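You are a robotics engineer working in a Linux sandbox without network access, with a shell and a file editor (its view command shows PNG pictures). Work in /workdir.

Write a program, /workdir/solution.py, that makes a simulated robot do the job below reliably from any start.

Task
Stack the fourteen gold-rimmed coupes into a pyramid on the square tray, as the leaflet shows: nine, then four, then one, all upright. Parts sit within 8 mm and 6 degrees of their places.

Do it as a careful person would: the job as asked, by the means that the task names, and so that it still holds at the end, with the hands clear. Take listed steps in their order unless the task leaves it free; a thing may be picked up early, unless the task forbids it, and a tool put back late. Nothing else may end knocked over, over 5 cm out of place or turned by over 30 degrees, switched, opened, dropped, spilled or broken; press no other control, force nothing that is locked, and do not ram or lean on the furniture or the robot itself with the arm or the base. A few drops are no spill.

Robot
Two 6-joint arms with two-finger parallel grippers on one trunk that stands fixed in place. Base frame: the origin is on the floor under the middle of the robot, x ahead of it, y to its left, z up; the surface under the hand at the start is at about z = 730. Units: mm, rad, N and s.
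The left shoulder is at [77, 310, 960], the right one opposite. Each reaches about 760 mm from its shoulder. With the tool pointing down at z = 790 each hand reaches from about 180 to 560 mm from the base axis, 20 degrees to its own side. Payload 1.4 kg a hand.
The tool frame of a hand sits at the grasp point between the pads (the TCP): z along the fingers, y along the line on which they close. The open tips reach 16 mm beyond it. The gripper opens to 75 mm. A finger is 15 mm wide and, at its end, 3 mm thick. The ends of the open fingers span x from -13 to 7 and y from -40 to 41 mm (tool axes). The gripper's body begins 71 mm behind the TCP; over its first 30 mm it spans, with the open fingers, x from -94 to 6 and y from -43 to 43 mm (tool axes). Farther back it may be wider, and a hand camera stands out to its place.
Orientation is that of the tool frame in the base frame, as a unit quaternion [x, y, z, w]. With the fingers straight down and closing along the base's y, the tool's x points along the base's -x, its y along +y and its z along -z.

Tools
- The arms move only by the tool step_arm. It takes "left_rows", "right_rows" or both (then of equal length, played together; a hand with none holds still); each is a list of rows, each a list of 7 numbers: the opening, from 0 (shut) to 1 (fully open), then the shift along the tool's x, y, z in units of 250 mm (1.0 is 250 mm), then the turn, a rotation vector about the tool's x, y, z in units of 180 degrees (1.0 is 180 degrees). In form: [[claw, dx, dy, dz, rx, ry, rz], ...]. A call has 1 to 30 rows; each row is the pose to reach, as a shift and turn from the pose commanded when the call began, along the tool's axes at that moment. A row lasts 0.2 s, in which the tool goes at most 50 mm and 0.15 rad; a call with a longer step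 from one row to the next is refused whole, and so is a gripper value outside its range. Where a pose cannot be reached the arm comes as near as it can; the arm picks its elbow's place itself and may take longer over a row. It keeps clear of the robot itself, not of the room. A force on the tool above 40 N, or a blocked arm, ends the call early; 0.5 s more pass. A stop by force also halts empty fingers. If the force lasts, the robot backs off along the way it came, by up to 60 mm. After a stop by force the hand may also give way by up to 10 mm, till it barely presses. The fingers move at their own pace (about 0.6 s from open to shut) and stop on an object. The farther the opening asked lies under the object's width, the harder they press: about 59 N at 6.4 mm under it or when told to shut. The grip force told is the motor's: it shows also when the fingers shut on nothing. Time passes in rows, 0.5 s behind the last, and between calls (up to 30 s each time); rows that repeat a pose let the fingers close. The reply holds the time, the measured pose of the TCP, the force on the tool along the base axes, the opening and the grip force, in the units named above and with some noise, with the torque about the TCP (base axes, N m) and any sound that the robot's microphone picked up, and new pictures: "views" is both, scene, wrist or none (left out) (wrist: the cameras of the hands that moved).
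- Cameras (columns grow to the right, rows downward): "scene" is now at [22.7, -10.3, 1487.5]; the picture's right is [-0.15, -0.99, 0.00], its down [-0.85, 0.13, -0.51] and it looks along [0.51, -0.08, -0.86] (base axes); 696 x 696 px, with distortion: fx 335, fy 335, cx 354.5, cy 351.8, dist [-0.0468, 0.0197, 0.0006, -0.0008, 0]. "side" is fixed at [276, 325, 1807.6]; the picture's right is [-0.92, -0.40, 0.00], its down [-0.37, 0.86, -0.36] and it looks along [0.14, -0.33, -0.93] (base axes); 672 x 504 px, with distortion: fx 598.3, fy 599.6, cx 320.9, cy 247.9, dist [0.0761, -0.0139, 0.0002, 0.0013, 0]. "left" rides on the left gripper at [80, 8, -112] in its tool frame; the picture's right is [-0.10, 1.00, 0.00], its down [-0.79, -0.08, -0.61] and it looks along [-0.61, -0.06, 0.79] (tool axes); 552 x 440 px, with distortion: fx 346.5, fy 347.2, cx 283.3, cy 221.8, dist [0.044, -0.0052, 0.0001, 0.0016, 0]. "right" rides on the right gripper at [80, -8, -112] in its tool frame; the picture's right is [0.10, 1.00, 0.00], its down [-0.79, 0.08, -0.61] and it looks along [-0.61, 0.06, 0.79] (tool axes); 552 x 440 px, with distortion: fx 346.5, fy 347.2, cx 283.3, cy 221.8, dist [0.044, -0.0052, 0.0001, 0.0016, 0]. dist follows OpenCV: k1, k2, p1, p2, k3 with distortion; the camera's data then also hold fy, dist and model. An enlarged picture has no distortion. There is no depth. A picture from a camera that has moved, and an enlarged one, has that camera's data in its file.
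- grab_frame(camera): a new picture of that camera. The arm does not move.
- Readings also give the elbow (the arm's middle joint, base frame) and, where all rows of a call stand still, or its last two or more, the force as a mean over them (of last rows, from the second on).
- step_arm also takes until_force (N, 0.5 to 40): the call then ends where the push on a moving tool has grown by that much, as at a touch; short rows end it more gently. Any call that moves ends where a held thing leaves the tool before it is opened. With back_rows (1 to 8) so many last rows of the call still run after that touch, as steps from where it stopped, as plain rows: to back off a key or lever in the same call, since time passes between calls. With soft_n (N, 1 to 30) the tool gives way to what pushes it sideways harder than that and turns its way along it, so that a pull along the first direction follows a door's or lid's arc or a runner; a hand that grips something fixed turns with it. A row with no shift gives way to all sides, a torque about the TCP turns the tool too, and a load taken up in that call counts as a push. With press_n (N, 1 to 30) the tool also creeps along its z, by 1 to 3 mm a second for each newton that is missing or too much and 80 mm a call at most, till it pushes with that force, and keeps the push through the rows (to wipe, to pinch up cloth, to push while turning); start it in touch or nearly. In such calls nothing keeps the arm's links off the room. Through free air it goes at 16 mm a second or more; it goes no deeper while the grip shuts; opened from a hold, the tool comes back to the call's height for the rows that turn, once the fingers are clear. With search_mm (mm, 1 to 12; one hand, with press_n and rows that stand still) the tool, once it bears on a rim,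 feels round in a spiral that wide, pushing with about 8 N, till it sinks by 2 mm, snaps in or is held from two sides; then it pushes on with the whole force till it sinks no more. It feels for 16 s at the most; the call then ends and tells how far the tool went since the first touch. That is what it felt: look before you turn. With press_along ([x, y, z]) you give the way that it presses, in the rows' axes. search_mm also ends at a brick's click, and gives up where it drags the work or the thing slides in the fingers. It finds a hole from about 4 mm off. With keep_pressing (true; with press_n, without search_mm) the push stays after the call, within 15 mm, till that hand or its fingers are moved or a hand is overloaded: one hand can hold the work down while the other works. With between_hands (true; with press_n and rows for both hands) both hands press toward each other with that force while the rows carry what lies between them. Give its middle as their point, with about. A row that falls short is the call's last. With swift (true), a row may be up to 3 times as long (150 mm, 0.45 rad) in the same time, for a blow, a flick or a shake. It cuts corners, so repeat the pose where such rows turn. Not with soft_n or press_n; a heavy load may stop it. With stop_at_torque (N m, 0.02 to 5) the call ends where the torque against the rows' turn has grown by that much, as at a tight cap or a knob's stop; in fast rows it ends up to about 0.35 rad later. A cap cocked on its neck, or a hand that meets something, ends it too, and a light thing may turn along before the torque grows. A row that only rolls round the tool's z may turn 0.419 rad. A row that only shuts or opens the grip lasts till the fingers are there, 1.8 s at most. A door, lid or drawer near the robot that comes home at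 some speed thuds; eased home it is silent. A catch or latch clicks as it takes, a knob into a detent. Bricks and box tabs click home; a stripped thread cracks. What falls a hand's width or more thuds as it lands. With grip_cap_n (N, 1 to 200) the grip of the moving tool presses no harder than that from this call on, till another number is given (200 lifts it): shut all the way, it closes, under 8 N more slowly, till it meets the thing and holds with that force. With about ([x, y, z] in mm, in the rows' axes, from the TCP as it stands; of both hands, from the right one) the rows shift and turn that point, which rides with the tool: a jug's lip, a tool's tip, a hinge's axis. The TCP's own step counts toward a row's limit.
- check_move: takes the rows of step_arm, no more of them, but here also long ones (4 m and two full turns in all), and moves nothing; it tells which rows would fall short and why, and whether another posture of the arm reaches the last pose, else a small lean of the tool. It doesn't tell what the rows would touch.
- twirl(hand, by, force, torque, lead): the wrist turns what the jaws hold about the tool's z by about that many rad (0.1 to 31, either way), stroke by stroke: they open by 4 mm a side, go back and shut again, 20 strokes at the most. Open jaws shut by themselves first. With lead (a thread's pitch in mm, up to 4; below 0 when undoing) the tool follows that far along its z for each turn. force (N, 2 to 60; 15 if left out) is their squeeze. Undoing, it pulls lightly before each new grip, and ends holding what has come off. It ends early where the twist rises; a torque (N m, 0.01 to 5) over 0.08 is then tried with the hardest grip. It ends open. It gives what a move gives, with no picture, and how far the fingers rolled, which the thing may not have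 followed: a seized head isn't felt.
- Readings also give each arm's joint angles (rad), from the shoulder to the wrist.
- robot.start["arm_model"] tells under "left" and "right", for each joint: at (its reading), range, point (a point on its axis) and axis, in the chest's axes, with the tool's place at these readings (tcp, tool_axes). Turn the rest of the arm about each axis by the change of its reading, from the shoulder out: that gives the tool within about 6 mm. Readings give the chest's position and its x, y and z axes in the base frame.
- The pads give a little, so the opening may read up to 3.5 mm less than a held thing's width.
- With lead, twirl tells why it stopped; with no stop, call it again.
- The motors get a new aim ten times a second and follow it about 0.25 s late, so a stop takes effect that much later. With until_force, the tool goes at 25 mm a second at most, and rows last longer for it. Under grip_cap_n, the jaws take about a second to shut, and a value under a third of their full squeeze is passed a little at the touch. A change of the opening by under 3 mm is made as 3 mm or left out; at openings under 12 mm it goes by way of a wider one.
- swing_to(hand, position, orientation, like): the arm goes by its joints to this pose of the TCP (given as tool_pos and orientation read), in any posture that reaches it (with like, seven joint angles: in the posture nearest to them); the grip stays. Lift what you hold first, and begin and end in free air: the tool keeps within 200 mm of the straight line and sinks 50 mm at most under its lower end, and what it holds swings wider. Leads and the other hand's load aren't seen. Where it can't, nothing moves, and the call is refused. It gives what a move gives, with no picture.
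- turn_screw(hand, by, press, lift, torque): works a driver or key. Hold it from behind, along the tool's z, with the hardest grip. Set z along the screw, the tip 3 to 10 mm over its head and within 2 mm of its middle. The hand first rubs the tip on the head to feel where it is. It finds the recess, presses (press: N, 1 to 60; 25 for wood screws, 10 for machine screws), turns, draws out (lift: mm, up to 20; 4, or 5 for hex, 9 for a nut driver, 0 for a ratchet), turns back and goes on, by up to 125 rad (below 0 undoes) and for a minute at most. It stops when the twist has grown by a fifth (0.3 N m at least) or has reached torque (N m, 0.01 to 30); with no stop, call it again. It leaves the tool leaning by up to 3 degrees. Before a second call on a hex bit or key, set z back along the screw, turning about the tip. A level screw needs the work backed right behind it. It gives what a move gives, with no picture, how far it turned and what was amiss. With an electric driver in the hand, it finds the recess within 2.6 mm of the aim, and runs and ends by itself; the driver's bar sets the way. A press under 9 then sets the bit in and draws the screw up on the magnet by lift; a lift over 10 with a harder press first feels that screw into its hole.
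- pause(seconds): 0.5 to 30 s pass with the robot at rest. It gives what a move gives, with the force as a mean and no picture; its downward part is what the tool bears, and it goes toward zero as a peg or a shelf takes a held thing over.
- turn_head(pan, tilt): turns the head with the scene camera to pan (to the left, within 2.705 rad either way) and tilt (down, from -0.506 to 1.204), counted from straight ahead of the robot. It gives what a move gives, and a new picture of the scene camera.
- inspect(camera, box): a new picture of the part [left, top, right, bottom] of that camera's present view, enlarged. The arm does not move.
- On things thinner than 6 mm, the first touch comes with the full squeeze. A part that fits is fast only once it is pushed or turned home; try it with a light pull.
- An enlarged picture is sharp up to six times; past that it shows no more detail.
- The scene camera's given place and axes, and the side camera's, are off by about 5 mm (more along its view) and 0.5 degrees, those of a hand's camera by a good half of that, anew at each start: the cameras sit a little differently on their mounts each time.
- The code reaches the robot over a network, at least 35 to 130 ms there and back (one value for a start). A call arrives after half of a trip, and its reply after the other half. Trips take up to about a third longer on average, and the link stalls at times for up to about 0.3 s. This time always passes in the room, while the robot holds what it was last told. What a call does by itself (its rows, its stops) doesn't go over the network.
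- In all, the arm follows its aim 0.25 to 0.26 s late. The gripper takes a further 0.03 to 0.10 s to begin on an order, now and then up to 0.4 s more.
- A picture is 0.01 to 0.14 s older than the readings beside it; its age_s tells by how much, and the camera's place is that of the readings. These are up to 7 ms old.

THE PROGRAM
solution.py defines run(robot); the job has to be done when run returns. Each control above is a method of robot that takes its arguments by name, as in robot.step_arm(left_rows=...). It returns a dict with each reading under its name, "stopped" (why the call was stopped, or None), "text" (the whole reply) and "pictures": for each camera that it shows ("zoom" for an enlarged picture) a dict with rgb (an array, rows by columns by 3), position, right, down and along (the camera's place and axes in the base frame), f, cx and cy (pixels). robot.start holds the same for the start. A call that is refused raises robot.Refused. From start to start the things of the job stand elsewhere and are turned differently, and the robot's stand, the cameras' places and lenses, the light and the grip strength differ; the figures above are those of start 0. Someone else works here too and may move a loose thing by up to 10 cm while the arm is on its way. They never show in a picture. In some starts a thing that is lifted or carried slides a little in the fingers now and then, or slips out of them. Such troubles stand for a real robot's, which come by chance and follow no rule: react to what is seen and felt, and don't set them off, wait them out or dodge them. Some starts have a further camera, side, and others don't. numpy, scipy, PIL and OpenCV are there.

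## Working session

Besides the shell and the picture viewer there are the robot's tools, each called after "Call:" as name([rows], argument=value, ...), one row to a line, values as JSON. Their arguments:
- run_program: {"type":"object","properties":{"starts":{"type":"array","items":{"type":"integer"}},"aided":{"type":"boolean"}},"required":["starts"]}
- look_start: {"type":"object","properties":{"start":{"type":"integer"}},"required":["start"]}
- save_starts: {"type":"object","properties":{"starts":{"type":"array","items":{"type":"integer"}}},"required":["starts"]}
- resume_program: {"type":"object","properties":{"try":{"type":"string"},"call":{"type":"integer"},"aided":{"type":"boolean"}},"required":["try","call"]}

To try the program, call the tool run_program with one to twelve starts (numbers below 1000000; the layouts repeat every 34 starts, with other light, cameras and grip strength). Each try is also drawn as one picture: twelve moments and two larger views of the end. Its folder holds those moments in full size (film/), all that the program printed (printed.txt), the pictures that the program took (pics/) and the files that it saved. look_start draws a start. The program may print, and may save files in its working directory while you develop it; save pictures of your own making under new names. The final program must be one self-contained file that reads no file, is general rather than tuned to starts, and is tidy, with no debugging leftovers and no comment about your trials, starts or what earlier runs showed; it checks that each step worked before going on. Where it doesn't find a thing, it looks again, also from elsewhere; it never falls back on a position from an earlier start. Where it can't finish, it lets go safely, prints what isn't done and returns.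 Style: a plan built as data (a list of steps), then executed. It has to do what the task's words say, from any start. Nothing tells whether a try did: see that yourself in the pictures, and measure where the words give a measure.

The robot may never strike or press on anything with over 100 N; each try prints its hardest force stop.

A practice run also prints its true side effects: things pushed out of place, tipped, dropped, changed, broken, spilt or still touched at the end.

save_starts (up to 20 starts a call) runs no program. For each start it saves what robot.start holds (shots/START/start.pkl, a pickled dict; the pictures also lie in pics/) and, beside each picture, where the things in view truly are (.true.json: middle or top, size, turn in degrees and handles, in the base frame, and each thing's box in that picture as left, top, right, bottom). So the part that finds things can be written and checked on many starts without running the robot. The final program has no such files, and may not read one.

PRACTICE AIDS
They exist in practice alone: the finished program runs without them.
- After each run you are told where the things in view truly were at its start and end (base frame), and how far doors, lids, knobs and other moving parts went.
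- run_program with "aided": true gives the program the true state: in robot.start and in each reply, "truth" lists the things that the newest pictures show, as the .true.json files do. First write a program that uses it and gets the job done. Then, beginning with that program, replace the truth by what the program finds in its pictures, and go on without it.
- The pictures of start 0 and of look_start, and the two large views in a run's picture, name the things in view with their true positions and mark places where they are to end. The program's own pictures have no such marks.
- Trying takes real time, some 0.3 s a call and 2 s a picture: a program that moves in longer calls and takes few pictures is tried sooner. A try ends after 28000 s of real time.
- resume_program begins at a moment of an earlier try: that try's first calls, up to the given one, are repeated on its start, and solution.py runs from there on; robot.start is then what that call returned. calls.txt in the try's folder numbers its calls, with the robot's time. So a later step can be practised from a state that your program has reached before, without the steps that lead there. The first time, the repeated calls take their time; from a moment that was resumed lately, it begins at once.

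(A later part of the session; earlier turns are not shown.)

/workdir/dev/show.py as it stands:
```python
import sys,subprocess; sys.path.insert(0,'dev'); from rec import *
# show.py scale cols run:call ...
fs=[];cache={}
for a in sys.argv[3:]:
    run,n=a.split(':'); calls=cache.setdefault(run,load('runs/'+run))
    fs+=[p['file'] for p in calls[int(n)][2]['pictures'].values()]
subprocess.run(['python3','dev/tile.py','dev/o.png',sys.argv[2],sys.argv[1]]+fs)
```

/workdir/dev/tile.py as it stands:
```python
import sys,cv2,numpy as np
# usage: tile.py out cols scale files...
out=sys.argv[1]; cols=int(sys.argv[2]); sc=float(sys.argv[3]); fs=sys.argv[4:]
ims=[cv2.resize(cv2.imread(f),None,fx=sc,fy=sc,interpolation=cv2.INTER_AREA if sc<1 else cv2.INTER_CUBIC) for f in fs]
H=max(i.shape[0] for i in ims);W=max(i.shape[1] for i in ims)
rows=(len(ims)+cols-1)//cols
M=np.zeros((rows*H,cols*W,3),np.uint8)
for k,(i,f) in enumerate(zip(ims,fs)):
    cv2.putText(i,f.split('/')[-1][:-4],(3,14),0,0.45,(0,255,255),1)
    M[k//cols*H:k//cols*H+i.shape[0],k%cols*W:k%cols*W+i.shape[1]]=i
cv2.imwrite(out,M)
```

Call:
run_program(starts=[12,13,14,15,16,17,18,19,20,21,22,23], aided=true)

```text
start 12: the program ran to its end; ended at 872 s after 486 calls; force stops 0; side effects: none; picture: runs/039_start12/film.png
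truly, at the start (base frame, mm): square drip tray middle [428.0, -58.0, 737.0], turned -95.0 degrees; gold-rimmed coupe middle [346.0, 127.0, 774.0], turned -72.0 degrees; gold-rimmed coupe middle [447.0, 134.0, 774.0], turned -91.0 degrees; gold-rimmed coupe middle [536.0, 133.0, 774.0], turned -70.0 degrees; gold-rimmed coupe middle [325.0, 218.0, 774.0], turned -79.0 degrees; gold-rimmed coupe middle [447.0, 223.0, 774.0], turned -90.0 degrees; gold-rimmed coupe middle [598.0, 245.0, 774.0], turned -76.0 degrees; gold-rimmed coupe middle [405.0, 322.0, 774.0], turned -58.0 degrees; gold-rimmed coupe middle [322.0, -245.0, 774.0], turned -91.0 degrees; gold-rimmed coupe middle [421.0, -257.0, 774.0], turned -71.0 degrees; gold-rimmed coupe middle [552.0, -248.0, 774.0], turned -65.0 degrees; gold-rimmed coupe middle [297.0, -333.0, 774.0], turned -103.0 degrees; gold-rimmed coupe middle [394.0, -357.0, 774.0], turned -70.0 degrees; gold-rimmed coupe middle [585.0, -362.0, 774.0], turned -88.0 degrees; gold-rimmed coupe middle [391.0, -467.0, 774.0], turned -126.0 degrees; leaflet middle [739.0, -121.0, 863.0], turned -93.0 degrees
truly, at the end (base frame, mm): square drip tray middle [428.0, -58.0, 737.0], turned -95.0 degrees; gold-rimmed coupe middle [427.0, -57.0, 779.0], turned -77.0 degrees; gold-rimmed coupe middle [501.0, 4.0, 779.0], turned -156.0 degrees; gold-rimmed coupe middle [365.0, 16.0, 779.0], turned -100.0 degrees; gold-rimmed coupe middle [432.0, 11.0, 779.0], turned -113.0 degrees; gold-rimmed coupe middle [360.0, -52.0, 779.0], turned -111.0 degrees; gold-rimmed coupe middle [397.0, -23.0, 867.0], turned -105.0 degrees; gold-rimmed coupe middle [464.0, -28.0, 867.0], turned -97.0 degrees; gold-rimmed coupe middle [496.0, -64.0, 779.0], turned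 -93.0 degrees; gold-rimmed coupe middle [424.0, -125.0, 779.0], turned -138.0 degrees; gold-rimmed coupe middle [458.0, -94.0, 867.0], turned -14.0 degrees; gold-rimmed coupe middle [490.0, -131.0, 779.0], turned -5.0 degrees; gold-rimmed coupe middle [357.0, -119.0, 779.0], turned -23.0 degrees; gold-rimmed coupe middle [427.0, -58.0, 955.0], turned -48.0 degrees; gold-rimmed coupe middle [389.0, -90.0, 867.0], turned -61.0 degrees; red seal middle [395.0, -730.0, 752.0], turned -90.0 degrees
set a coupe: middle row, left: let go on purpose
set a coupe: middle row, right: the coupe slid in the fingers
set a coupe: middle row, right: let go on purpose
set a coupe: middle row, right: the coupe slid in the fingers
set a coupe: second layer, back left: let go on purpose
The pyramid stands.
real 1092 cpu 67

start 13: the program ran to its end; ended at 1583 s after 1279 calls; force stops 0; side effects: none; picture: runs/039_start13/film.png
truly, at the start (base frame, mm): square drip tray middle [468.0, -32.0, 737.0], turned -90.0 degrees; gold-rimmed coupe middle [346.0, 145.0, 774.0], turned -98.0 degrees; gold-rimmed coupe middle [453.0, 181.0, 774.0], turned -80.0 degrees; gold-rimmed coupe middle [566.0, 149.0, 774.0], turned -84.0 degrees; gold-rimmed coupe middle [301.0, 237.0, 774.0], turned -104.0 degrees; gold-rimmed coupe middle [437.0, 270.0, 774.0], turned -93.0 degrees; gold-rimmed coupe middle [556.0, 291.0, 774.0], turned -104.0 degrees; gold-rimmed coupe middle [402.0, 397.0, 774.0], turned -98.0 degrees; gold-rimmed coupe middle [308.0, -209.0, 774.0], turned -106.0 degrees; gold-rimmed coupe middle [433.0, -210.0, 774.0], turned -100.0 degrees; gold-rimmed coupe middle [604.0, -207.0, 774.0], turned -93.0 degrees; gold-rimmed coupe middle [331.0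, -319.0, 774.0], turned -99.0 degrees; gold-rimmed coupe middle [435.0, -316.0, 774.0], turned -86.0 degrees; gold-rimmed coupe middle [548.0, -335.0, 774.0], turned -80.0 degrees; gold-rimmed coupe middle [434.0, -410.0, 774.0], turned -103.0 degrees
truly, at the end (base frame, mm): square drip tray middle [468.0, -32.0, 737.0], turned -90.0 degrees; gold-rimmed coupe middle [467.0, 36.0, 779.0], turned -105.0 degrees; gold-rimmed coupe middle [428.0, 32.0, 763.0], turned -162.0 degrees; gold-rimmed coupe middle [537.0, 37.0, 779.0], turned -132.0 degrees; gold-rimmed coupe middle [404.0, -33.0, 779.0], turned -86.0 degrees; gold-rimmed coupe middle [401.0, 37.0, 779.0], turned -129.0 degrees; gold-rimmed coupe middle [502.0, 1.0, 867.0], turned -137.0 degrees; gold-rimmed coupe middle [433.0, 0.0, 867.0], turned -141.0 degrees; gold-rimmed coupe middle [537.0, -33.0, 779.0], turned -127.0 degrees; gold-rimmed coupe middle [468.0, -30.0, 779.0], turned -86.0 degrees; gold-rimmed coupe middle [470.0, -102.0, 779.0], turned -59.0 degrees; gold-rimmed coupe middle [538.0, -100.0, 779.0], turned -30.0 degrees; gold-rimmed coupe middle [402.0, -98.0, 779.0], turned -40.0 degrees; gold-rimmed coupe middle [502.0, -68.0, 867.0], turned -11.0 degrees; gold-rimmed coupe middle [435.0, -66.0, 867.0], turned -42.0 degrees; red seal middle [395.0, -680.0, 752.0], turned -90.0 degrees
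set a coupe: back row, middle: the coupe is not where it was
set a coupe: back row, right: let go on purpose
set a coupe: middle row, middle: the coupe slid in the fingers
set a coupe: middle row, middle: let go on purpose
set a coupe: front row, left: let go on purpose
set a coupe: front row, middle: the right arm stopped: it fell short
set a coupe: top: no coupe can be brought there
set a coupe: top: no coupe can be brought there
set a coupe: top: no coupe can be brought there
set a coupe: top: no coupe can be brought there
set a coupe: top: no coupe can be brought there
set a coupe: top: no coupe can be brought there
set a coupe: top: no coupe can be brought there
set a coupe: top: no coupe can be brought there
set a coupe: top: no coupe can be brought there
set a coupe: top: no coupe can be brought there
set a coupe: top: no coupe can be brought there
set a coupe: top: no coupe can be brought there
Not done: set a coupe: top
real 2548 cpu 466

start 14: the program ran to its end; ended at 851 s after 485 calls; force stops 0; side effects: none; picture: runs/039_start14/film.png
truly, at the start (base frame, mm): square drip tray middle [443.0, -19.0, 737.0], turned -84.0 degrees; gold-rimmed coupe middle [348.0, 160.0, 774.0], turned -84.0 degrees; gold-rimmed coupe middle [437.0, 191.0, 774.0], turned -88.0 degrees; gold-rimmed coupe middle [574.0, 171.0, 774.0], turned -91.0 degrees; gold-rimmed coupe middle [350.0, 244.0, 774.0], turned -87.0 degrees; gold-rimmed coupe middle [440.0, 278.0, 774.0], turned -97.0 degrees; gold-rimmed coupe middle [541.0, 285.0, 774.0], turned -103.0 degrees; gold-rimmed coupe middle [542.0, 388.0, 774.0], turned -74.0 degrees; gold-rimmed coupe middle [320.0, -209.0, 774.0], turned -96.0 degrees; gold-rimmed coupe middle [454.0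, -200.0, 774.0], turned -90.0 degrees; gold-rimmed coupe middle [542.0, -206.0, 774.0], turned -84.0 degrees; gold-rimmed coupe middle [320.0, -320.0, 774.0], turned -106.0 degrees; gold-rimmed coupe middle [443.0, -289.0, 774.0], turned -87.0 degrees; gold-rimmed coupe middle [572.0, -310.0, 774.0], turned -86.0 degrees; gold-rimmed coupe middle [442.0, -406.0, 774.0], turned -66.0 degrees; riser tube middle [520.0, -640.0, 825.0], turned -90.0 degrees
truly, at the end (base frame, mm): square drip tray middle [443.0, -19.0, 737.0], turned -84.0 degrees; gold-rimmed coupe middle [443.0, -20.0, 779.0], turned -46.0 degrees; gold-rimmed coupe middle [502.0, 54.0, 779.0], turned -145.0 degrees; gold-rimmed coupe middle [370.0, 41.0, 779.0], turned -114.0 degrees; gold-rimmed coupe middle [435.0, 49.0, 779.0], turned -111.0 degrees; gold-rimmed coupe middle [376.0, -26.0, 779.0], turned -113.0 degrees; gold-rimmed coupe middle [472.0, 18.0, 867.0], turned -140.0 degrees; gold-rimmed coupe middle [405.0, 11.0, 867.0], turned -104.0 degrees; gold-rimmed coupe middle [509.0, -13.0, 779.0], turned -92.0 degrees; gold-rimmed coupe middle [451.0, -86.0, 779.0], turned -33.0 degrees; gold-rimmed coupe middle [480.0, -50.0, 867.0], turned 81.0 degrees; gold-rimmed coupe middle [518.0, -80.0, 779.0], turned -8.0 degrees; gold-rimmed coupe middle [384.0, -94.0, 779.0], turned -37.0 degrees; gold-rimmed coupe middle [442.0, -19.0, 955.0], turned -48.0 degrees; gold-rimmed coupe middle [411.0, -57.0, 867.0], turned 0.0 degrees; red seal middle [395.0, -680.0, 752.0], turned -90.0 degrees
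set a coupe: middle row, left: let go on purpose
set a coupe: second layer, back right: let go on purpose
set a coupe: second layer, back right: let go on purpose
The pyramid stands.
real 1083 cpu 64

start 15: the program ran to its end; ended at 803 s after 448 calls; force stops 0; side effects: none; picture: runs/039_start15/film.png
truly, at the start (base frame, mm): square drip tray middle [466.0, -66.0, 737.0], turned -87.0 degrees; gold-rimmed coupe middle [328.0, 126.0, 774.0], turned -80.0 degrees; gold-rimmed coupe middle [456.0, 131.0, 774.0], turned -93.0 degrees; gold-rimmed coupe middle [555.0, 127.0, 774.0], turned -94.0 degrees; gold-rimmed coupe middle [349.0, 254.0, 774.0], turned -81.0 degrees; gold-rimmed coupe middle [450.0, 214.0, 774.0], turned -87.0 degrees; gold-rimmed coupe middle [540.0, 242.0, 774.0], turned -97.0 degrees; gold-rimmed coupe middle [442.0, 347.0, 774.0], turned -90.0 degrees; gold-rimmed coupe middle [318.0, -265.0, 774.0], turned -82.0 degrees; gold-rimmed coupe middle [410.0, -267.0, 774.0], turned -85.0 degrees; gold-rimmed coupe middle [510.0, -246.0, 774.0], turned -99.0 degrees; gold-rimmed coupe middle [328.0, -362.0, 774.0], turned -69.0 degrees; gold-rimmed coupe middle [428.0, -355.0, 774.0], turned -93.0 degrees; gold-rimmed coupe middle [575.0, -383.0, 774.0], turned -60.0 degrees; gold-rimmed coupe middle [453.0, -446.0, 774.0], turned -68.0 degrees; riser tube middle [519.0, -690.0, 825.0], turned -90.0 degrees
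truly, at the end (base frame, mm): square drip tray middle [466.0, -66.0, 737.0], turned -87.0 degrees; gold-rimmed coupe middle [466.0, -65.0, 779.0], turned -71.0 degrees; gold-rimmed coupe middle [530.0, 4.0, 779.0], turned -102.0 degrees; gold-rimmed coupe middle [461.0, 2.0, 779.0], turned -117.0 degrees; gold-rimmed coupe middle [401.0, -71.0, 779.0], turned -94.0 degrees; gold-rimmed coupe middle [394.0, -1.0, 779.0], turned 164.0 degrees; gold-rimmed coupe middle [496.0, -30.0, 867.0], turned -127.0 degrees; gold-rimmed coupe middle [430.0, -35.0, 867.0], turned -84.0 degrees; gold-rimmed coupe middle [534.0, -62.0, 779.0], turned -32.0 degrees; gold-rimmed coupe middle [402.0, -137.0, 779.0], turned -43.0 degrees; gold-rimmed coupe middle [537.0, -134.0, 779.0], turned -41.0 degrees; gold-rimmed coupe middle [471.0, -134.0, 779.0], turned -10.0 degrees; gold-rimmed coupe middle [501.0, -98.0, 867.0], turned -18.0 degrees; gold-rimmed coupe middle [465.0, -65.0, 955.0], turned -21.0 degrees; gold-rimmed coupe middle [432.0, -103.0, 867.0], turned 2.0 degrees; red seal middle [395.0, -730.0, 752.0], turned -90.0 degrees
set a coupe: front row, left: let go on purpose
set a coupe: front row, left: let go on purpose
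set a coupe: second layer, front left: let go on purpose
The pyramid stands.
real 1006 cpu 56

start 16: the program ran to its end; ended at 1986 s after 1706 calls; force stops 0; side effects: none; picture: runs/039_start16/film.png
truly, at the start (base frame, mm): square drip tray middle [457.0, -51.0, 737.0], turned -90.0 degrees; gold-rimmed coupe middle [326.0, 130.0, 774.0], turned -107.0 degrees; gold-rimmed coupe middle [427.0, 126.0, 774.0], turned -78.0 degrees; gold-rimmed coupe middle [558.0, 128.0, 774.0], turned -78.0 degrees; gold-rimmed coupe middle [348.0, 227.0, 774.0], turned -87.0 degrees; gold-rimmed coupe middle [453.0, 226.0, 774.0], turned -91.0 degrees; gold-rimmed coupe middle [620.0, 223.0, 774.0], turned -103.0 degrees; gold-rimmed coupe middle [509.0, 318.0, 774.0], turned -70.0 degrees; gold-rimmed coupe middle [308.0, -259.0, 774.0], turned -106.0 degrees; gold-rimmed coupe middle [403.0, -253.0, 774.0], turned -89.0 degrees; gold-rimmed coupe middle [537.0, -255.0, 774.0], turned -72.0 degrees; gold-rimmed coupe middle [307.0, -359.0, 774.0], turned -84.0 degrees; gold-rimmed coupe middle [400.0, -353.0, 774.0], turned -108.0 degrees; gold-rimmed coupe middle [528.0, -380.0, 774.0], turned -66.0 degrees; gold-rimmed coupe middle [360.0, -469.0, 774.0], turned -98.0 degrees; leaflet middle [721.0, -65.0, 863.0], turned -88.0 degrees
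truly, at the end (base frame, mm): square drip tray middle [457.0, -51.0, 737.0], turned -90.0 degrees; gold-rimmed coupe middle [456.0, -51.0, 779.0], turned -92.0 degrees; gold-rimmed coupe middle [523.0, 19.0, 779.0], turned -117.0 degrees; gold-rimmed coupe middle [389.0, -14.0, 763.0], turned 74.0 degrees; gold-rimmed coupe middle [456.0, 16.0, 779.0], turned -114.0 degrees; gold-rimmed coupe middle [390.0, -51.0, 779.0], turned -83.0 degrees; gold-rimmed coupe middle [389.0, 19.0, 779.0], turned -139.0 degrees; gold-rimmed coupe middle [491.0, -16.0, 867.0], turned -99.0 degrees; gold-rimmed coupe middle [524.0, -50.0, 779.0], turned -110.0 degrees; gold-rimmed coupe middle [458.0, -118.0, 779.0], turned -52.0 degrees; gold-rimmed coupe middle [390.0, -121.0, 779.0], turned -34.0 degrees; gold-rimmed coupe middle [524.0, -120.0, 779.0], turned 20.0 degrees; gold-rimmed coupe middle [424.0, -17.0, 867.0], turned -70.0 degrees; gold-rimmed coupe middle [492.0, -84.0, 867.0], turned 7.0 degrees; gold-rimmed coupe middle [423.0, -85.0, 867.0], turned -23.0 degrees; red seal middle [395.0, -730.0, 752.0], turned -90.0 degrees
set a coupe: middle row, middle: let go on purpose
set a coupe: front row, left: let go on purpose
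set a coupe: front row, left: the coupe is not where it was
set a coupe: front row, left: the left arm stopped: it fell short
set a coupe: front row, left: the left arm stopped: it fell short
set a coupe: front row, left: the left arm stopped: it fell short
set a coupe: front row, left: the left arm stopped: it fell short
set a coupe: front row, left: let go on purpose
set a coupe: top: no coupe can be brought there
set a coupe: top: no coupe can be brought there
set a coupe: top: no coupe can be brought there
set a coupe: top: no coupe can be brought there
set a coupe: top: no coupe can be brought there
set a coupe: top: no coupe can be brought there
set a coupe: top: no coupe can be brought there
set a coupe: top: no coupe can be brought there
set a coupe: top: no coupe can be brought there
set a coupe: top: no coupe can be brought there
set a coupe: top: no coupe can be brought there
set a coupe: top: no coupe can be brought there
Not done: set a coupe: top
real 3311 cpu 605

start 17: the program ran to its end; ended at 831 s after 450 calls; force stops 0; side effects: none; picture: runs/039_start17/film.png
truly, at the start (base frame, mm): square drip tray middle [483.0, -48.0, 737.0], turned -91.0 degrees; gold-rimmed coupe middle [307.0, 127.0, 774.0], turned -85.0 degrees; gold-rimmed coupe middle [387.0, 122.0, 774.0], turned -88.0 degrees; gold-rimmed coupe middle [547.0, 130.0, 774.0], turned -87.0 degrees; gold-rimmed coupe middle [296.0, 238.0, 774.0], turned -68.0 degrees; gold-rimmed coupe middle [435.0, 205.0, 774.0], turned -84.0 degrees; gold-rimmed coupe middle [572.0, 248.0, 774.0], turned -74.0 degrees; gold-rimmed coupe middle [549.0, 336.0, 774.0], turned -89.0 degrees; gold-rimmed coupe middle [346.0, -230.0, 774.0], turned -84.0 degrees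; gold-rimmed coupe middle [437.0, -240.0, 774.0], turned -106.0 degrees; gold-rimmed coupe middle [582.0, -243.0, 774.0], turned -90.0 degrees; gold-rimmed coupe middle [315.0, -326.0, 774.0], turned -80.0 degrees; gold-rimmed coupe middle [435.0, -330.0, 774.0], turned -91.0 degrees; gold-rimmed coupe middle [581.0, -375.0, 774.0], turned -78.0 degrees; gold-rimmed coupe middle [315.0, -422.0, 774.0], turned -100.0 degrees
truly, at the end (base frame, mm): square drip tray middle [483.0, -48.0, 737.0], turned -91.0 degrees; gold-rimmed coupe middle [482.0, -48.0, 779.0], turned -54.0 degrees; gold-rimmed coupe middle [416.0, -47.0, 779.0], turned -86.0 degrees; gold-rimmed coupe middle [550.0, 20.0, 779.0], turned -122.0 degrees; gold-rimmed coupe middle [484.0, 21.0, 779.0], turned -63.0 degrees; gold-rimmed coupe middle [416.0, 24.0, 779.0], turned -115.0 degrees; gold-rimmed coupe middle [517.0, -15.0, 867.0], turned -121.0 degrees; gold-rimmed coupe middle [451.0, -13.0, 867.0], turned -120.0 degrees; gold-rimmed coupe middle [549.0, -49.0, 779.0], turned -100.0 degrees; gold-rimmed coupe middle [481.0, -116.0, 779.0], turned -62.0 degrees; gold-rimmed coupe middle [447.0, -81.0, 867.0], turned -112.0 degrees; gold-rimmed coupe middle [548.0, -116.0, 779.0], turned 18.0 degrees; gold-rimmed coupe middle [515.0, -84.0, 867.0], turned -22.0 degrees; gold-rimmed coupe middle [483.0, -48.0, 955.0], turned -38.0 degrees; gold-rimmed coupe middle [414.0, -115.0, 779.0], turned -23.0 degrees; red seal middle [395.0, -730.0, 752.0], turned -90.0 degrees
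set a coupe: back row, middle: let go on purpose
set a coupe: middle row, middle: the coupe is not where it was
set a coupe: second layer, back right: let go on purpose
set a coupe: second layer, front right: let go on purpose
The pyramid stands.
real 1056 cpu 80

start 18: the program ran to its end; ended at 958 s after 551 calls; force stops 0; side effects: none; picture: runs/039_start18/film.png
truly, at the start (base frame, mm): square drip tray middle [497.0, -70.0, 737.0], turned -88.0 degrees; gold-rimmed coupe middle [391.0, 135.0, 774.0], turned -90.0 degrees; gold-rimmed coupe middle [496.0, 116.0, 774.0], turned -101.0 degrees; gold-rimmed coupe middle [583.0, 137.0, 774.0], turned -86.0 degrees; gold-rimmed coupe middle [373.0, 236.0, 774.0], turned -83.0 degrees; gold-rimmed coupe middle [479.0, 222.0, 774.0], turned -62.0 degrees; gold-rimmed coupe middle [688.0, 205.0, 774.0], turned -58.0 degrees; gold-rimmed coupe middle [530.0, 342.0, 774.0], turned -101.0 degrees; gold-rimmed coupe middle [370.0, -257.0, 774.0], turned -106.0 degrees; gold-rimmed coupe middle [494.0, -268.0, 774.0], turned -101.0 degrees; gold-rimmed coupe middle [585.0, -269.0, 774.0], turned -91.0 degrees; gold-rimmed coupe middle [367.0, -361.0, 774.0], turned -71.0 degrees; gold-rimmed coupe middle [477.0, -362.0, 774.0], turned -84.0 degrees; gold-rimmed coupe middle [631.0, -377.0, 774.0], turned -99.0 degrees; gold-rimmed coupe middle [566.0, -467.0, 774.0], turned -78.0 degrees; red seal middle [445.0, -730.0, 752.0], turned -90.0 degrees
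truly, at the end (base frame, mm): square drip tray middle [497.0, -70.0, 737.0], turned -88.0 degrees; gold-rimmed coupe middle [497.0, -70.0, 779.0], turned 90.0 degrees; gold-rimmed coupe middle [563.0, -1.0, 779.0], turned -166.0 degrees; gold-rimmed coupe middle [493.0, -3.0, 779.0], turned -116.0 degrees; gold-rimmed coupe middle [426.0, -5.0, 779.0], turned -115.0 degrees; gold-rimmed coupe middle [429.0, -73.0, 779.0], turned -74.0 degrees; gold-rimmed coupe middle [461.0, -37.0, 867.0], turned -76.0 degrees; gold-rimmed coupe middle [529.0, -35.0, 867.0], turned -141.0 degrees; gold-rimmed coupe middle [499.0, -137.0, 779.0], turned -67.0 degrees; gold-rimmed coupe middle [564.0, -67.0, 779.0], turned -71.0 degrees; gold-rimmed coupe middle [567.0, -135.0, 779.0], turned -32.0 degrees; gold-rimmed coupe middle [531.0, -102.0, 867.0], turned -5.0 degrees; gold-rimmed coupe middle [430.0, -140.0, 779.0], turned -29.0 degrees; gold-rimmed coupe middle [463.0, -106.0, 867.0], turned -102.0 degrees; gold-rimmed coupe middle [496.0, -70.0, 955.0], turned -33.0 degrees; red seal middle [445.0, -730.0, 752.0], turned -90.0 degrees
set a coupe: middle row, middle: let go on purpose
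set a coupe: middle row, left: let go on purpose
set a coupe: second layer, front right: let go on purpose
The pyramid stands.
real 1216 cpu 79

start 19: the program ran to its end; ended at 1003 s after 551 calls; force stops 0; side effects: none; picture: runs/039_start19/film.png
truly, at the start (base frame, mm): square drip tray middle [421.0, -24.0, 737.0], turned -81.0 degrees; gold-rimmed coupe middle [291.0, 166.0, 774.0], turned -75.0 degrees; gold-rimmed coupe middle [405.0, 185.0, 774.0], turned -93.0 degrees; gold-rimmed coupe middle [529.0, 168.0, 774.0], turned -79.0 degrees; gold-rimmed coupe middle [264.0, 256.0, 774.0], turned -82.0 degrees; gold-rimmed coupe middle [368.0, 275.0, 774.0], turned -99.0 degrees; gold-rimmed coupe middle [499.0, 302.0, 774.0], turned -85.0 degrees; gold-rimmed coupe middle [255.0, 361.0, 774.0], turned -109.0 degrees; gold-rimmed coupe middle [245.0, -215.0, 774.0], turned -106.0 degrees; gold-rimmed coupe middle [351.0, -217.0, 774.0], turned -91.0 degrees; gold-rimmed coupe middle [506.0, -213.0, 774.0], turned -96.0 degrees; gold-rimmed coupe middle [246.0, -329.0, 774.0], turned -95.0 degrees; gold-rimmed coupe middle [361.0, -296.0, 774.0], turned -91.0 degrees; gold-rimmed coupe middle [539.0, -314.0, 774.0], turned -71.0 degrees; gold-rimmed coupe middle [458.0, -430.0, 774.0], turned -123.0 degrees; leaflet middle [711.0, 33.0, 863.0], turned -93.0 degrees
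truly, at the end (base frame, mm): square drip tray middle [421.0, -24.0, 737.0], turned -81.0 degrees; gold-rimmed coupe middle [477.0, 55.0, 779.0], turned -90.0 degrees; gold-rimmed coupe middle [354.0, -35.0, 779.0], turned -87.0 degrees; gold-rimmed coupe middle [449.0, 14.0, 867.0], turned -99.0 degrees; gold-rimmed coupe middle [412.0, 43.0, 779.0], turned -111.0 degrees; gold-rimmed coupe middle [342.0, 34.0, 779.0], turned -13.0 degrees; gold-rimmed coupe middle [381.0, 5.0, 867.0], turned -49.0 degrees; gold-rimmed coupe middle [418.0, -23.0, 779.0], turned 159.0 degrees; gold-rimmed coupe middle [487.0, -12.0, 779.0], turned -95.0 degrees; gold-rimmed coupe middle [433.0, -92.0, 779.0], turned -111.0 degrees; gold-rimmed coupe middle [459.0, -55.0, 867.0], turned -33.0 degrees; gold-rimmed coupe middle [499.0, -79.0, 779.0], turned 49.0 degrees; gold-rimmed coupe middle [365.0, -104.0, 779.0], turned -38.0 degrees; gold-rimmed coupe middle [393.0, -63.0, 867.0], turned -16.0 degrees; gold-rimmed coupe middle [419.0, -24.0, 955.0], turned -68.0 degrees; riser tube middle [470.0, -640.0, 825.0], turned -90.0 degrees
set a coupe: back row, middle: let go on purpose
set a coupe: middle row, middle: the coupe is not where it was
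set a coupe: front row, left: the left arm stopped: stopped in row 6 (left hand): the held thing left the tool; the commanded pose is now the measured one
set a coupe: front row, left: let go on purpose
set a coupe: second layer, front left: let go on purpose
The pyramid stands.
real 1254 cpu 106

start 20: the program ran to its end; ended at 839 s after 448 calls; force stops 0; side effects: none; picture: runs/039_start20/film.png
truly, at the start (base frame, mm): square drip tray middle [491.0, -69.0, 737.0], turned -95.0 degrees; gold-rimmed coupe middle [364.0, 131.0, 774.0], turned -88.0 degrees; gold-rimmed coupe middle [488.0, 114.0, 774.0], turned -92.0 degrees; gold-rimmed coupe middle [626.0, 129.0, 774.0], turned -75.0 degrees; gold-rimmed coupe middle [367.0, 228.0, 774.0], turned -75.0 degrees; gold-rimmed coupe middle [487.0, 207.0, 774.0], turned -71.0 degrees; gold-rimmed coupe middle [664.0, 234.0, 774.0], turned -105.0 degrees; gold-rimmed coupe middle [386.0, 340.0, 774.0], turned -89.0 degrees; gold-rimmed coupe middle [382.0, -265.0, 774.0], turned -89.0 degrees; gold-rimmed coupe middle [480.0, -261.0, 774.0], turned -84.0 degrees; gold-rimmed coupe middle [572.0, -270.0, 774.0], turned -92.0 degrees; gold-rimmed coupe middle [386.0, -388.0, 774.0], turned -111.0 degrees; gold-rimmed coupe middle [480.0, -349.0, 774.0], turned -87.0 degrees; gold-rimmed coupe middle [583.0, -357.0, 774.0], turned -81.0 degrees; gold-rimmed coupe middle [470.0, -486.0, 774.0], turned -122.0 degrees; red seal middle [445.0, -730.0, 752.0], turned -90.0 degrees
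truly, at the end (base frame, mm): square drip tray middle [491.0, -69.0, 737.0], turned -95.0 degrees; gold-rimmed coupe middle [490.0, -68.0, 779.0], turned -81.0 degrees; gold-rimmed coupe middle [562.0, -7.0, 779.0], turned -161.0 degrees; gold-rimmed coupe middle [429.0, 5.0, 779.0], turned -106.0 degrees; gold-rimmed coupe middle [422.0, -62.0, 779.0], turned -93.0 degrees; gold-rimmed coupe middle [496.0, 0.0, 779.0], turned 173.0 degrees; gold-rimmed coupe middle [526.0, -38.0, 867.0], turned -135.0 degrees; gold-rimmed coupe middle [459.0, -32.0, 867.0], turned -131.0 degrees; gold-rimmed coupe middle [484.0, -136.0, 779.0], turned -56.0 degrees; gold-rimmed coupe middle [552.0, -141.0, 779.0], turned -21.0 degrees; gold-rimmed coupe middle [556.0, -75.0, 779.0], turned -71.0 degrees; gold-rimmed coupe middle [453.0, -99.0, 867.0], turned -56.0 degrees; gold-rimmed coupe middle [417.0, -131.0, 779.0], turned -39.0 degrees; gold-rimmed coupe middle [522.0, -106.0, 867.0], turned -15.0 degrees; gold-rimmed coupe middle [490.0, -69.0, 955.0], turned -73.0 degrees; red seal middle [445.0, -730.0, 752.0], turned -90.0 degrees
set a coupe: middle row, left: let go on purpose
set a coupe: middle row, left: let go on purpose
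set a coupe: middle row, left: let go on purpose
The pyramid stands.
real 1025 cpu 54

start 21: the program ran to its end; ended at 952 s after 525 calls; force stops 0; side effects: none; picture: runs/039_start21/film.png
truly, at the start (base frame, mm): square drip tray middle [426.0, -17.0, 737.0], turned -97.0 degrees; gold-rimmed coupe middle [286.0, 171.0, 774.0], turned -84.0 degrees; gold-rimmed coupe middle [409.0, 177.0, 774.0], turned -102.0 degrees; gold-rimmed coupe middle [533.0, 164.0, 774.0], turned -85.0 degrees; gold-rimmed coupe middle [297.0, 300.0, 774.0], turned -89.0 degrees; gold-rimmed coupe middle [408.0, 268.0, 774.0], turned -78.0 degrees; gold-rimmed coupe middle [570.0, 284.0, 774.0], turned -103.0 degrees; gold-rimmed coupe middle [534.0, 380.0, 774.0], turned -79.0 degrees; gold-rimmed coupe middle [348.0, -217.0, 774.0], turned -93.0 degrees; gold-rimmed coupe middle [454.0, -214.0, 774.0], turned -91.0 degrees; gold-rimmed coupe middle [536.0, -205.0, 774.0], turned -94.0 degrees; gold-rimmed coupe middle [323.0, -334.0, 774.0], turned -108.0 degrees; gold-rimmed coupe middle [453.0, -314.0, 774.0], turned -97.0 degrees; gold-rimmed coupe middle [540.0, -310.0, 774.0], turned -89.0 degrees; gold-rimmed coupe middle [533.0, -435.0, 774.0], turned -64.0 degrees; riser tube middle [520.0, -640.0, 825.0], turned -90.0 degrees
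truly, at the end (base frame, mm): square drip tray middle [426.0, -17.0, 737.0], turned -97.0 degrees; gold-rimmed coupe middle [502.0, 41.0, 779.0], turned -100.0 degrees; gold-rimmed coupe middle [434.0, 49.0, 779.0], turned -161.0 degrees; gold-rimmed coupe middle [367.0, 61.0, 779.0], turned -121.0 degrees; gold-rimmed coupe middle [424.0, -15.0, 779.0], turned -171.0 degrees; gold-rimmed coupe middle [359.0, -9.0, 779.0], turned -102.0 degrees; gold-rimmed coupe middle [463.0, 12.0, 867.0], turned -136.0 degrees; gold-rimmed coupe middle [396.0, 21.0, 867.0], turned -16.0 degrees; gold-rimmed coupe middle [417.0, -84.0, 779.0], turned -71.0 degrees; gold-rimmed coupe middle [491.0, -27.0, 779.0], turned -71.0 degrees; gold-rimmed coupe middle [484.0, -93.0, 779.0], turned -47.0 degrees; gold-rimmed coupe middle [351.0, -76.0, 779.0], turned -44.0 degrees; gold-rimmed coupe middle [456.0, -55.0, 867.0], turned -42.0 degrees; gold-rimmed coupe middle [388.0, -45.0, 867.0], turned -47.0 degrees; gold-rimmed coupe middle [424.0, -18.0, 955.0], turned -11.0 degrees; red seal middle [395.0, -680.0, 752.0], turned -90.0 degrees
set a coupe: middle row, left: let go on purpose
set a coupe: second layer, front left: let go on purpose
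set a coupe: second layer, front left: let go on purpose
The pyramid stands.
real 1216 cpu 85

start 22: the program ran to its end; ended at 1831 s after 1674 calls; force stops 0; side effects: none; picture: runs/039_start22/film.png
truly, at the start (base frame, mm): square drip tray middle [440.0, -65.0, 737.0], turned -100.0 degrees; gold-rimmed coupe middle [323.0, 128.0, 774.0], turned -79.0 degrees; gold-rimmed coupe middle [425.0, 131.0, 774.0], turned -83.0 degrees; gold-rimmed coupe middle [510.0, 131.0, 774.0], turned -98.0 degrees; gold-rimmed coupe middle [347.0, 266.0, 774.0], turned -97.0 degrees; gold-rimmed coupe middle [444.0, 219.0, 774.0], turned -82.0 degrees; gold-rimmed coupe middle [555.0, 219.0, 774.0], turned -104.0 degrees; gold-rimmed coupe middle [476.0, 324.0, 774.0], turned -92.0 degrees; gold-rimmed coupe middle [328.0, -265.0, 774.0], turned -91.0 degrees; gold-rimmed coupe middle [410.0, -257.0, 774.0], turned -94.0 degrees; gold-rimmed coupe middle [514.0, -272.0, 774.0], turned -90.0 degrees; gold-rimmed coupe middle [336.0, -375.0, 774.0], turned -91.0 degrees; gold-rimmed coupe middle [439.0, -350.0, 774.0], turned -91.0 degrees; gold-rimmed coupe middle [545.0, -352.0, 774.0], turned -84.0 degrees; gold-rimmed coupe middle [521.0, -491.0, 774.0], turned -56.0 degrees; leaflet middle [738.0, 25.0, 863.0], turned -99.0 degrees
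truly, at the end (base frame, mm): square drip tray middle [440.0, -65.0, 737.0], turned -100.0 degrees; gold-rimmed coupe middle [97.0, 176.0, 74.0], turned -100.0 degrees; gold-rimmed coupe middle [438.0, -65.0, 779.0], turned -111.0 degrees; gold-rimmed coupe middle [519.0, -10.0, 779.0], turned -151.0 degrees; gold-rimmed coupe middle [478.0, -37.0, 867.0], turned -129.0 degrees; gold-rimmed coupe middle [450.0, 3.0, 779.0], turned -125.0 degrees; gold-rimmed coupe middle [386.0, 15.0, 779.0], turned -151.0 degrees; gold-rimmed coupe middle [412.0, -26.0, 867.0], turned -131.0 degrees; gold-rimmed coupe middle [505.0, -77.0, 779.0], turned -72.0 degrees; gold-rimmed coupe middle [429.0, -132.0, 779.0], turned -67.0 degrees; gold-rimmed coupe middle [493.0, -143.0, 779.0], turned -20.0 degrees; gold-rimmed coupe middle [375.0, -51.0, 779.0], turned -62.0 degrees; gold-rimmed coupe middle [362.0, -119.0, 779.0], turned -123.0 degrees; gold-rimmed coupe middle [467.0, -103.0, 867.0], turned -25.0 degrees; gold-rimmed coupe middle [401.0, -93.0, 867.0], turned 130.0 degrees; red seal middle [395.0, -730.0, 752.0], turned -90.0 degrees
set a coupe: middle row, left: let go on purpose
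set a coupe: front row, right: let go on purpose
set a coupe: second layer, front right: let go on purpose
set a coupe: top: no coupe can be brought there
set a coupe: top: no coupe can be brought there
set a coupe: top: no coupe can be brought there
set a coupe: top: no coupe can be brought there
set a coupe: top: no coupe can be brought there
set a coupe: top: no coupe can be brought there
set a coupe: top: no coupe can be brought there
set a coupe: top: no coupe can be brought there
set a coupe: top: no coupe can be brought there
set a coupe: top: no coupe can be brought there
set a coupe: top: no coupe can be brought there
set a coupe: top: no coupe can be brought there
Not done: set a coupe: top
real 3582 cpu 651

start 23: the program ran to its end; ended at 785 s after 442 calls; force stops 0; side effects: none; picture: runs/039_start23/film.png
truly, at the start (base frame, mm): square drip tray middle [439.0, -57.0, 737.0], turned -82.0 degrees; gold-rimmed coupe middle [289.0, 136.0, 774.0], turned -81.0 degrees; gold-rimmed coupe middle [402.0, 133.0, 774.0], turned -83.0 degrees; gold-rimmed coupe middle [535.0, 125.0, 774.0], turned -90.0 degrees; gold-rimmed coupe middle [295.0, 230.0, 774.0], turned -83.0 degrees; gold-rimmed coupe middle [414.0, 221.0, 774.0], turned -76.0 degrees; gold-rimmed coupe middle [567.0, 217.0, 774.0], turned -121.0 degrees; gold-rimmed coupe middle [355.0, 339.0, 774.0], turned -101.0 degrees; gold-rimmed coupe middle [343.0, -256.0, 774.0], turned -106.0 degrees; gold-rimmed coupe middle [430.0, -261.0, 774.0], turned -91.0 degrees; gold-rimmed coupe middle [552.0, -250.0, 774.0], turned -100.0 degrees; gold-rimmed coupe middle [303.0, -366.0, 774.0], turned -108.0 degrees; gold-rimmed coupe middle [400.0, -353.0, 774.0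], turned -91.0 degrees; gold-rimmed coupe middle [607.0, -377.0, 774.0], turned -114.0 degrees; gold-rimmed coupe middle [448.0, -454.0, 774.0], turned -68.0 degrees; riser tube middle [520.0, -690.0, 825.0], turned -90.0 degrees
truly, at the end (base frame, mm): square drip tray middle [439.0, -57.0, 737.0], turned -82.0 degrees; gold-rimmed coupe middle [495.0, 20.0, 779.0], turned -88.0 degrees; gold-rimmed coupe middle [430.0, 10.0, 779.0], turned -116.0 degrees; gold-rimmed coupe middle [362.0, 2.0, 779.0], turned -109.0 degrees; gold-rimmed coupe middle [438.0, -56.0, 779.0], turned -76.0 degrees; gold-rimmed coupe middle [372.0, -65.0, 779.0], turned -83.0 degrees; gold-rimmed coupe middle [467.0, -17.0, 867.0], turned -149.0 degrees; gold-rimmed coupe middle [400.0, -29.0, 867.0], turned -125.0 degrees; gold-rimmed coupe middle [505.0, -48.0, 779.0], turned -42.0 degrees; gold-rimmed coupe middle [447.0, -125.0, 779.0], turned -27.0 degrees; gold-rimmed coupe middle [477.0, -86.0, 867.0], turned -37.0 degrees; gold-rimmed coupe middle [512.0, -113.0, 779.0], turned 7.0 degrees; gold-rimmed coupe middle [382.0, -135.0, 779.0], turned 170.0 degrees; gold-rimmed coupe middle [437.0, -57.0, 955.0], turned -74.0 degrees; gold-rimmed coupe middle [410.0, -96.0, 867.0], turned 8.0 degrees; red seal middle [395.0, -730.0, 752.0], turned -90.0 degrees
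set a coupe: back row, middle: let go on purpose
set a coupe: back row, middle: let go on purpose
set a coupe: front row, right: let go on purpose
The pyramid stands.
real 1009 cpu 60
```

```bash
cd /workdir; cp dev/final_v7.py solution.py; for s in 13 16; do echo == $s; grep "INJECT\|survey\|TROUBLE\|RIGHTING\|TURNING\|fallen? \[ *[345][0-9][0-9]\.\|stem?" runs/039_start$s/log.txt | cut -c1-110 | sed 's/placed.*//' | awk '/INJECT/{n++} (s==13&&n==3)||(s==16&&n==2)' s=$s | head -20; done
```

```text
== 13
[260 494s] INJECT 11 [387.4   77.01 847.1 ]
[260 494s] TROUBLE deliver let go on purpose 75.0
[272 502s] stem? [335.11 -43.07 762.57] 4.84 0.22
[272 502s] survey loose 6 fallen 0 
[286 514s] stem? [337.11 -25.57 762.57] -3.58 0.2
[286 514s] survey loose 6 fallen 0 
[297 522s] stem? [390.11 -39.07 762.57] 3.91 0.14
[297 522s] survey loose 6 fallen 0 
[309 530s] stem? [395.11 -15.07 762.57] 19.21 0.16
[309 530s] survey loose 6 fallen 0 
[309 530s] TROUBLE set a coupe: front row, left let go on purpose
[331 578s] TROUBLE deliver the right arm stopped: it fell short 61.4
[356 611s] stem? [335.11 -36.57 762.57] 2.97 0.24
[356 611s] survey loose 6 fallen 0 
[369 623s] stem? [336.11 -16.07 762.57] -1.24 0.19
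[369 623s] survey loose 6 fallen 0 
[380 631s] stem? [390.11 -42.57 762.57] 0.63 0.13
[380 631s] survey loose 6 fallen 0 
[391 639s] stem? [394.11 -21.07 762.57] -1.71 0.16
[391 639s] survey loose 6 fallen 0 
== 16
[217 407s] INJECT 9 [383.82  56.05 847.16]
[217 407s] TROUBLE deliver let go on purpose 74.9
[230 415s] stem? [339.15 -61.81 762.12] 0.63 0.2
[230 415s] survey loose 6 fallen 0 
[244 427s] stem? [320.15  25.69 762.12] 26.42 0.18
[244 427s] survey loose 6 fallen 0 
[255 435s] stem? [316.15 -13.31 762.12] -0.17 0.37
[255 435s] survey loose 6 fallen 0 
[266 442s] fallen? [392.17   6.39 766.9 ] 95.0 [(0.73, 0.21), (0.34, 0.19)]
[269 442s] stem? [320.65  36.69 762.12] 25.48 0.17
[269 442s] survey loose 6 fallen 0 
[269 442s] TROUBLE set a coupe: front row, left let go on purpose
[286 466s] stem? [340.65 -67.31 762.12] -1.24 0.18
[286 466s] survey loose 6 fallen 0 
[299 479s] fallen? [400.19   5.02 767.08] 90.56 [(0.76, 0.12), (0.36, 0.21)]
[302 479s] stem? [340.15 -34.31 762.12] 2.5 0.15
[302 479s] survey loose 6 fallen 0 
[314 487s] stem? [316.15 -52.31 762.12] -1.57 0.32
[314 487s] survey loose 6 fallen 0 
[327 494s] stem? [387.15  -0.31 762.12] -22.81 0.15
```

```bash
cd /workdir; python3 dev/show.py 0.65 2 039_start13:263 039_start16:220 039_start13:347 039_start16:276; grep "TROUBLE\|CHOSE" runs/039_start16/log.txt | cut -c1-150 | sed -n 12,30p
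```

```text
[217 407s] TROUBLE deliver let go on purpose 74.9
[269 442s] TROUBLE set a coupe: front row, left let go on purpose
[270 442s] CHOSE front row, left left [508.74 315.44 817.62] [ 25.     1.97 -44.  ] 56.15 3.65 [[509.0, 315.0, 846.0], [509.0, 315.0, 936.0], [419.0, 
[327 494s] TROUBLE set a coupe: front row, left the coupe is not where it was
[328 494s] CHOSE front row, left left [453.84 343.58 817.62] [ 25.     6.32 -43.98] 93.02 3.67 [[454.0, 344.0, 846.0], [454.0, 344.0, 936.0], [402.0, 
[340 530s] TROUBLE deliver the left arm stopped: it fell short 58.7
[407 600s] TROUBLE set a coupe: front row, left the left arm stopped: it fell short
[408 600s] CHOSE front row, middle right [388.47 -68.82 822.62] [25.   11.13 24.94] 14.72 15.47 [[388.0, -69.0, 846.0], [383.0, -55.0, 846.0]] 0.85
[475 674s] CHOSE front row, left left [413.17 334.43 817.62] [ 30.     5.57 -43.99] 133.17 3.7 [[413.0, 334.0, 846.0], [413.0, 334.0, 936.0], [392.0, 
[486 707s] TROUBLE deliver the left arm stopped: it fell short 59.1
[556 778s] TROUBLE set a coupe: front row, left the left arm stopped: it fell short
[557 778s] CHOSE front row, left left [367.12 329.82 817.62] [ 30.     5.55 -43.99] 175.5 3.7 [[367.0, 330.0, 846.0], [367.0, 330.0, 936.0], [379.0, 1
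[568 811s] TROUBLE deliver the left arm stopped: it fell short 58.7
[641 884s] TROUBLE set a coupe: front row, left the left arm stopped: it fell short
[642 884s] CHOSE front row, left left [329.86 328.09 817.62] [ 30.    20.95 -43.99] 202.79 3.69 [[330.0, 328.0, 846.0], [330.0, 328.0, 936.0], [369.0,
[652 916s] TROUBLE deliver the left arm stopped: it fell short 58.7
[715 974s] TROUBLE set a coupe: front row, left the left arm stopped: it fell short
[716 974s] CHOSE front row, left left [292.24 319.46 817.62] [ 30.    52.8  -43.99] 231.33 3.72 [[292.0, 319.0, 846.0], [292.0, 319.0, 936.0], [358.0,
[722 999s] TROUBLE deliver let go on purpose 74.9
```

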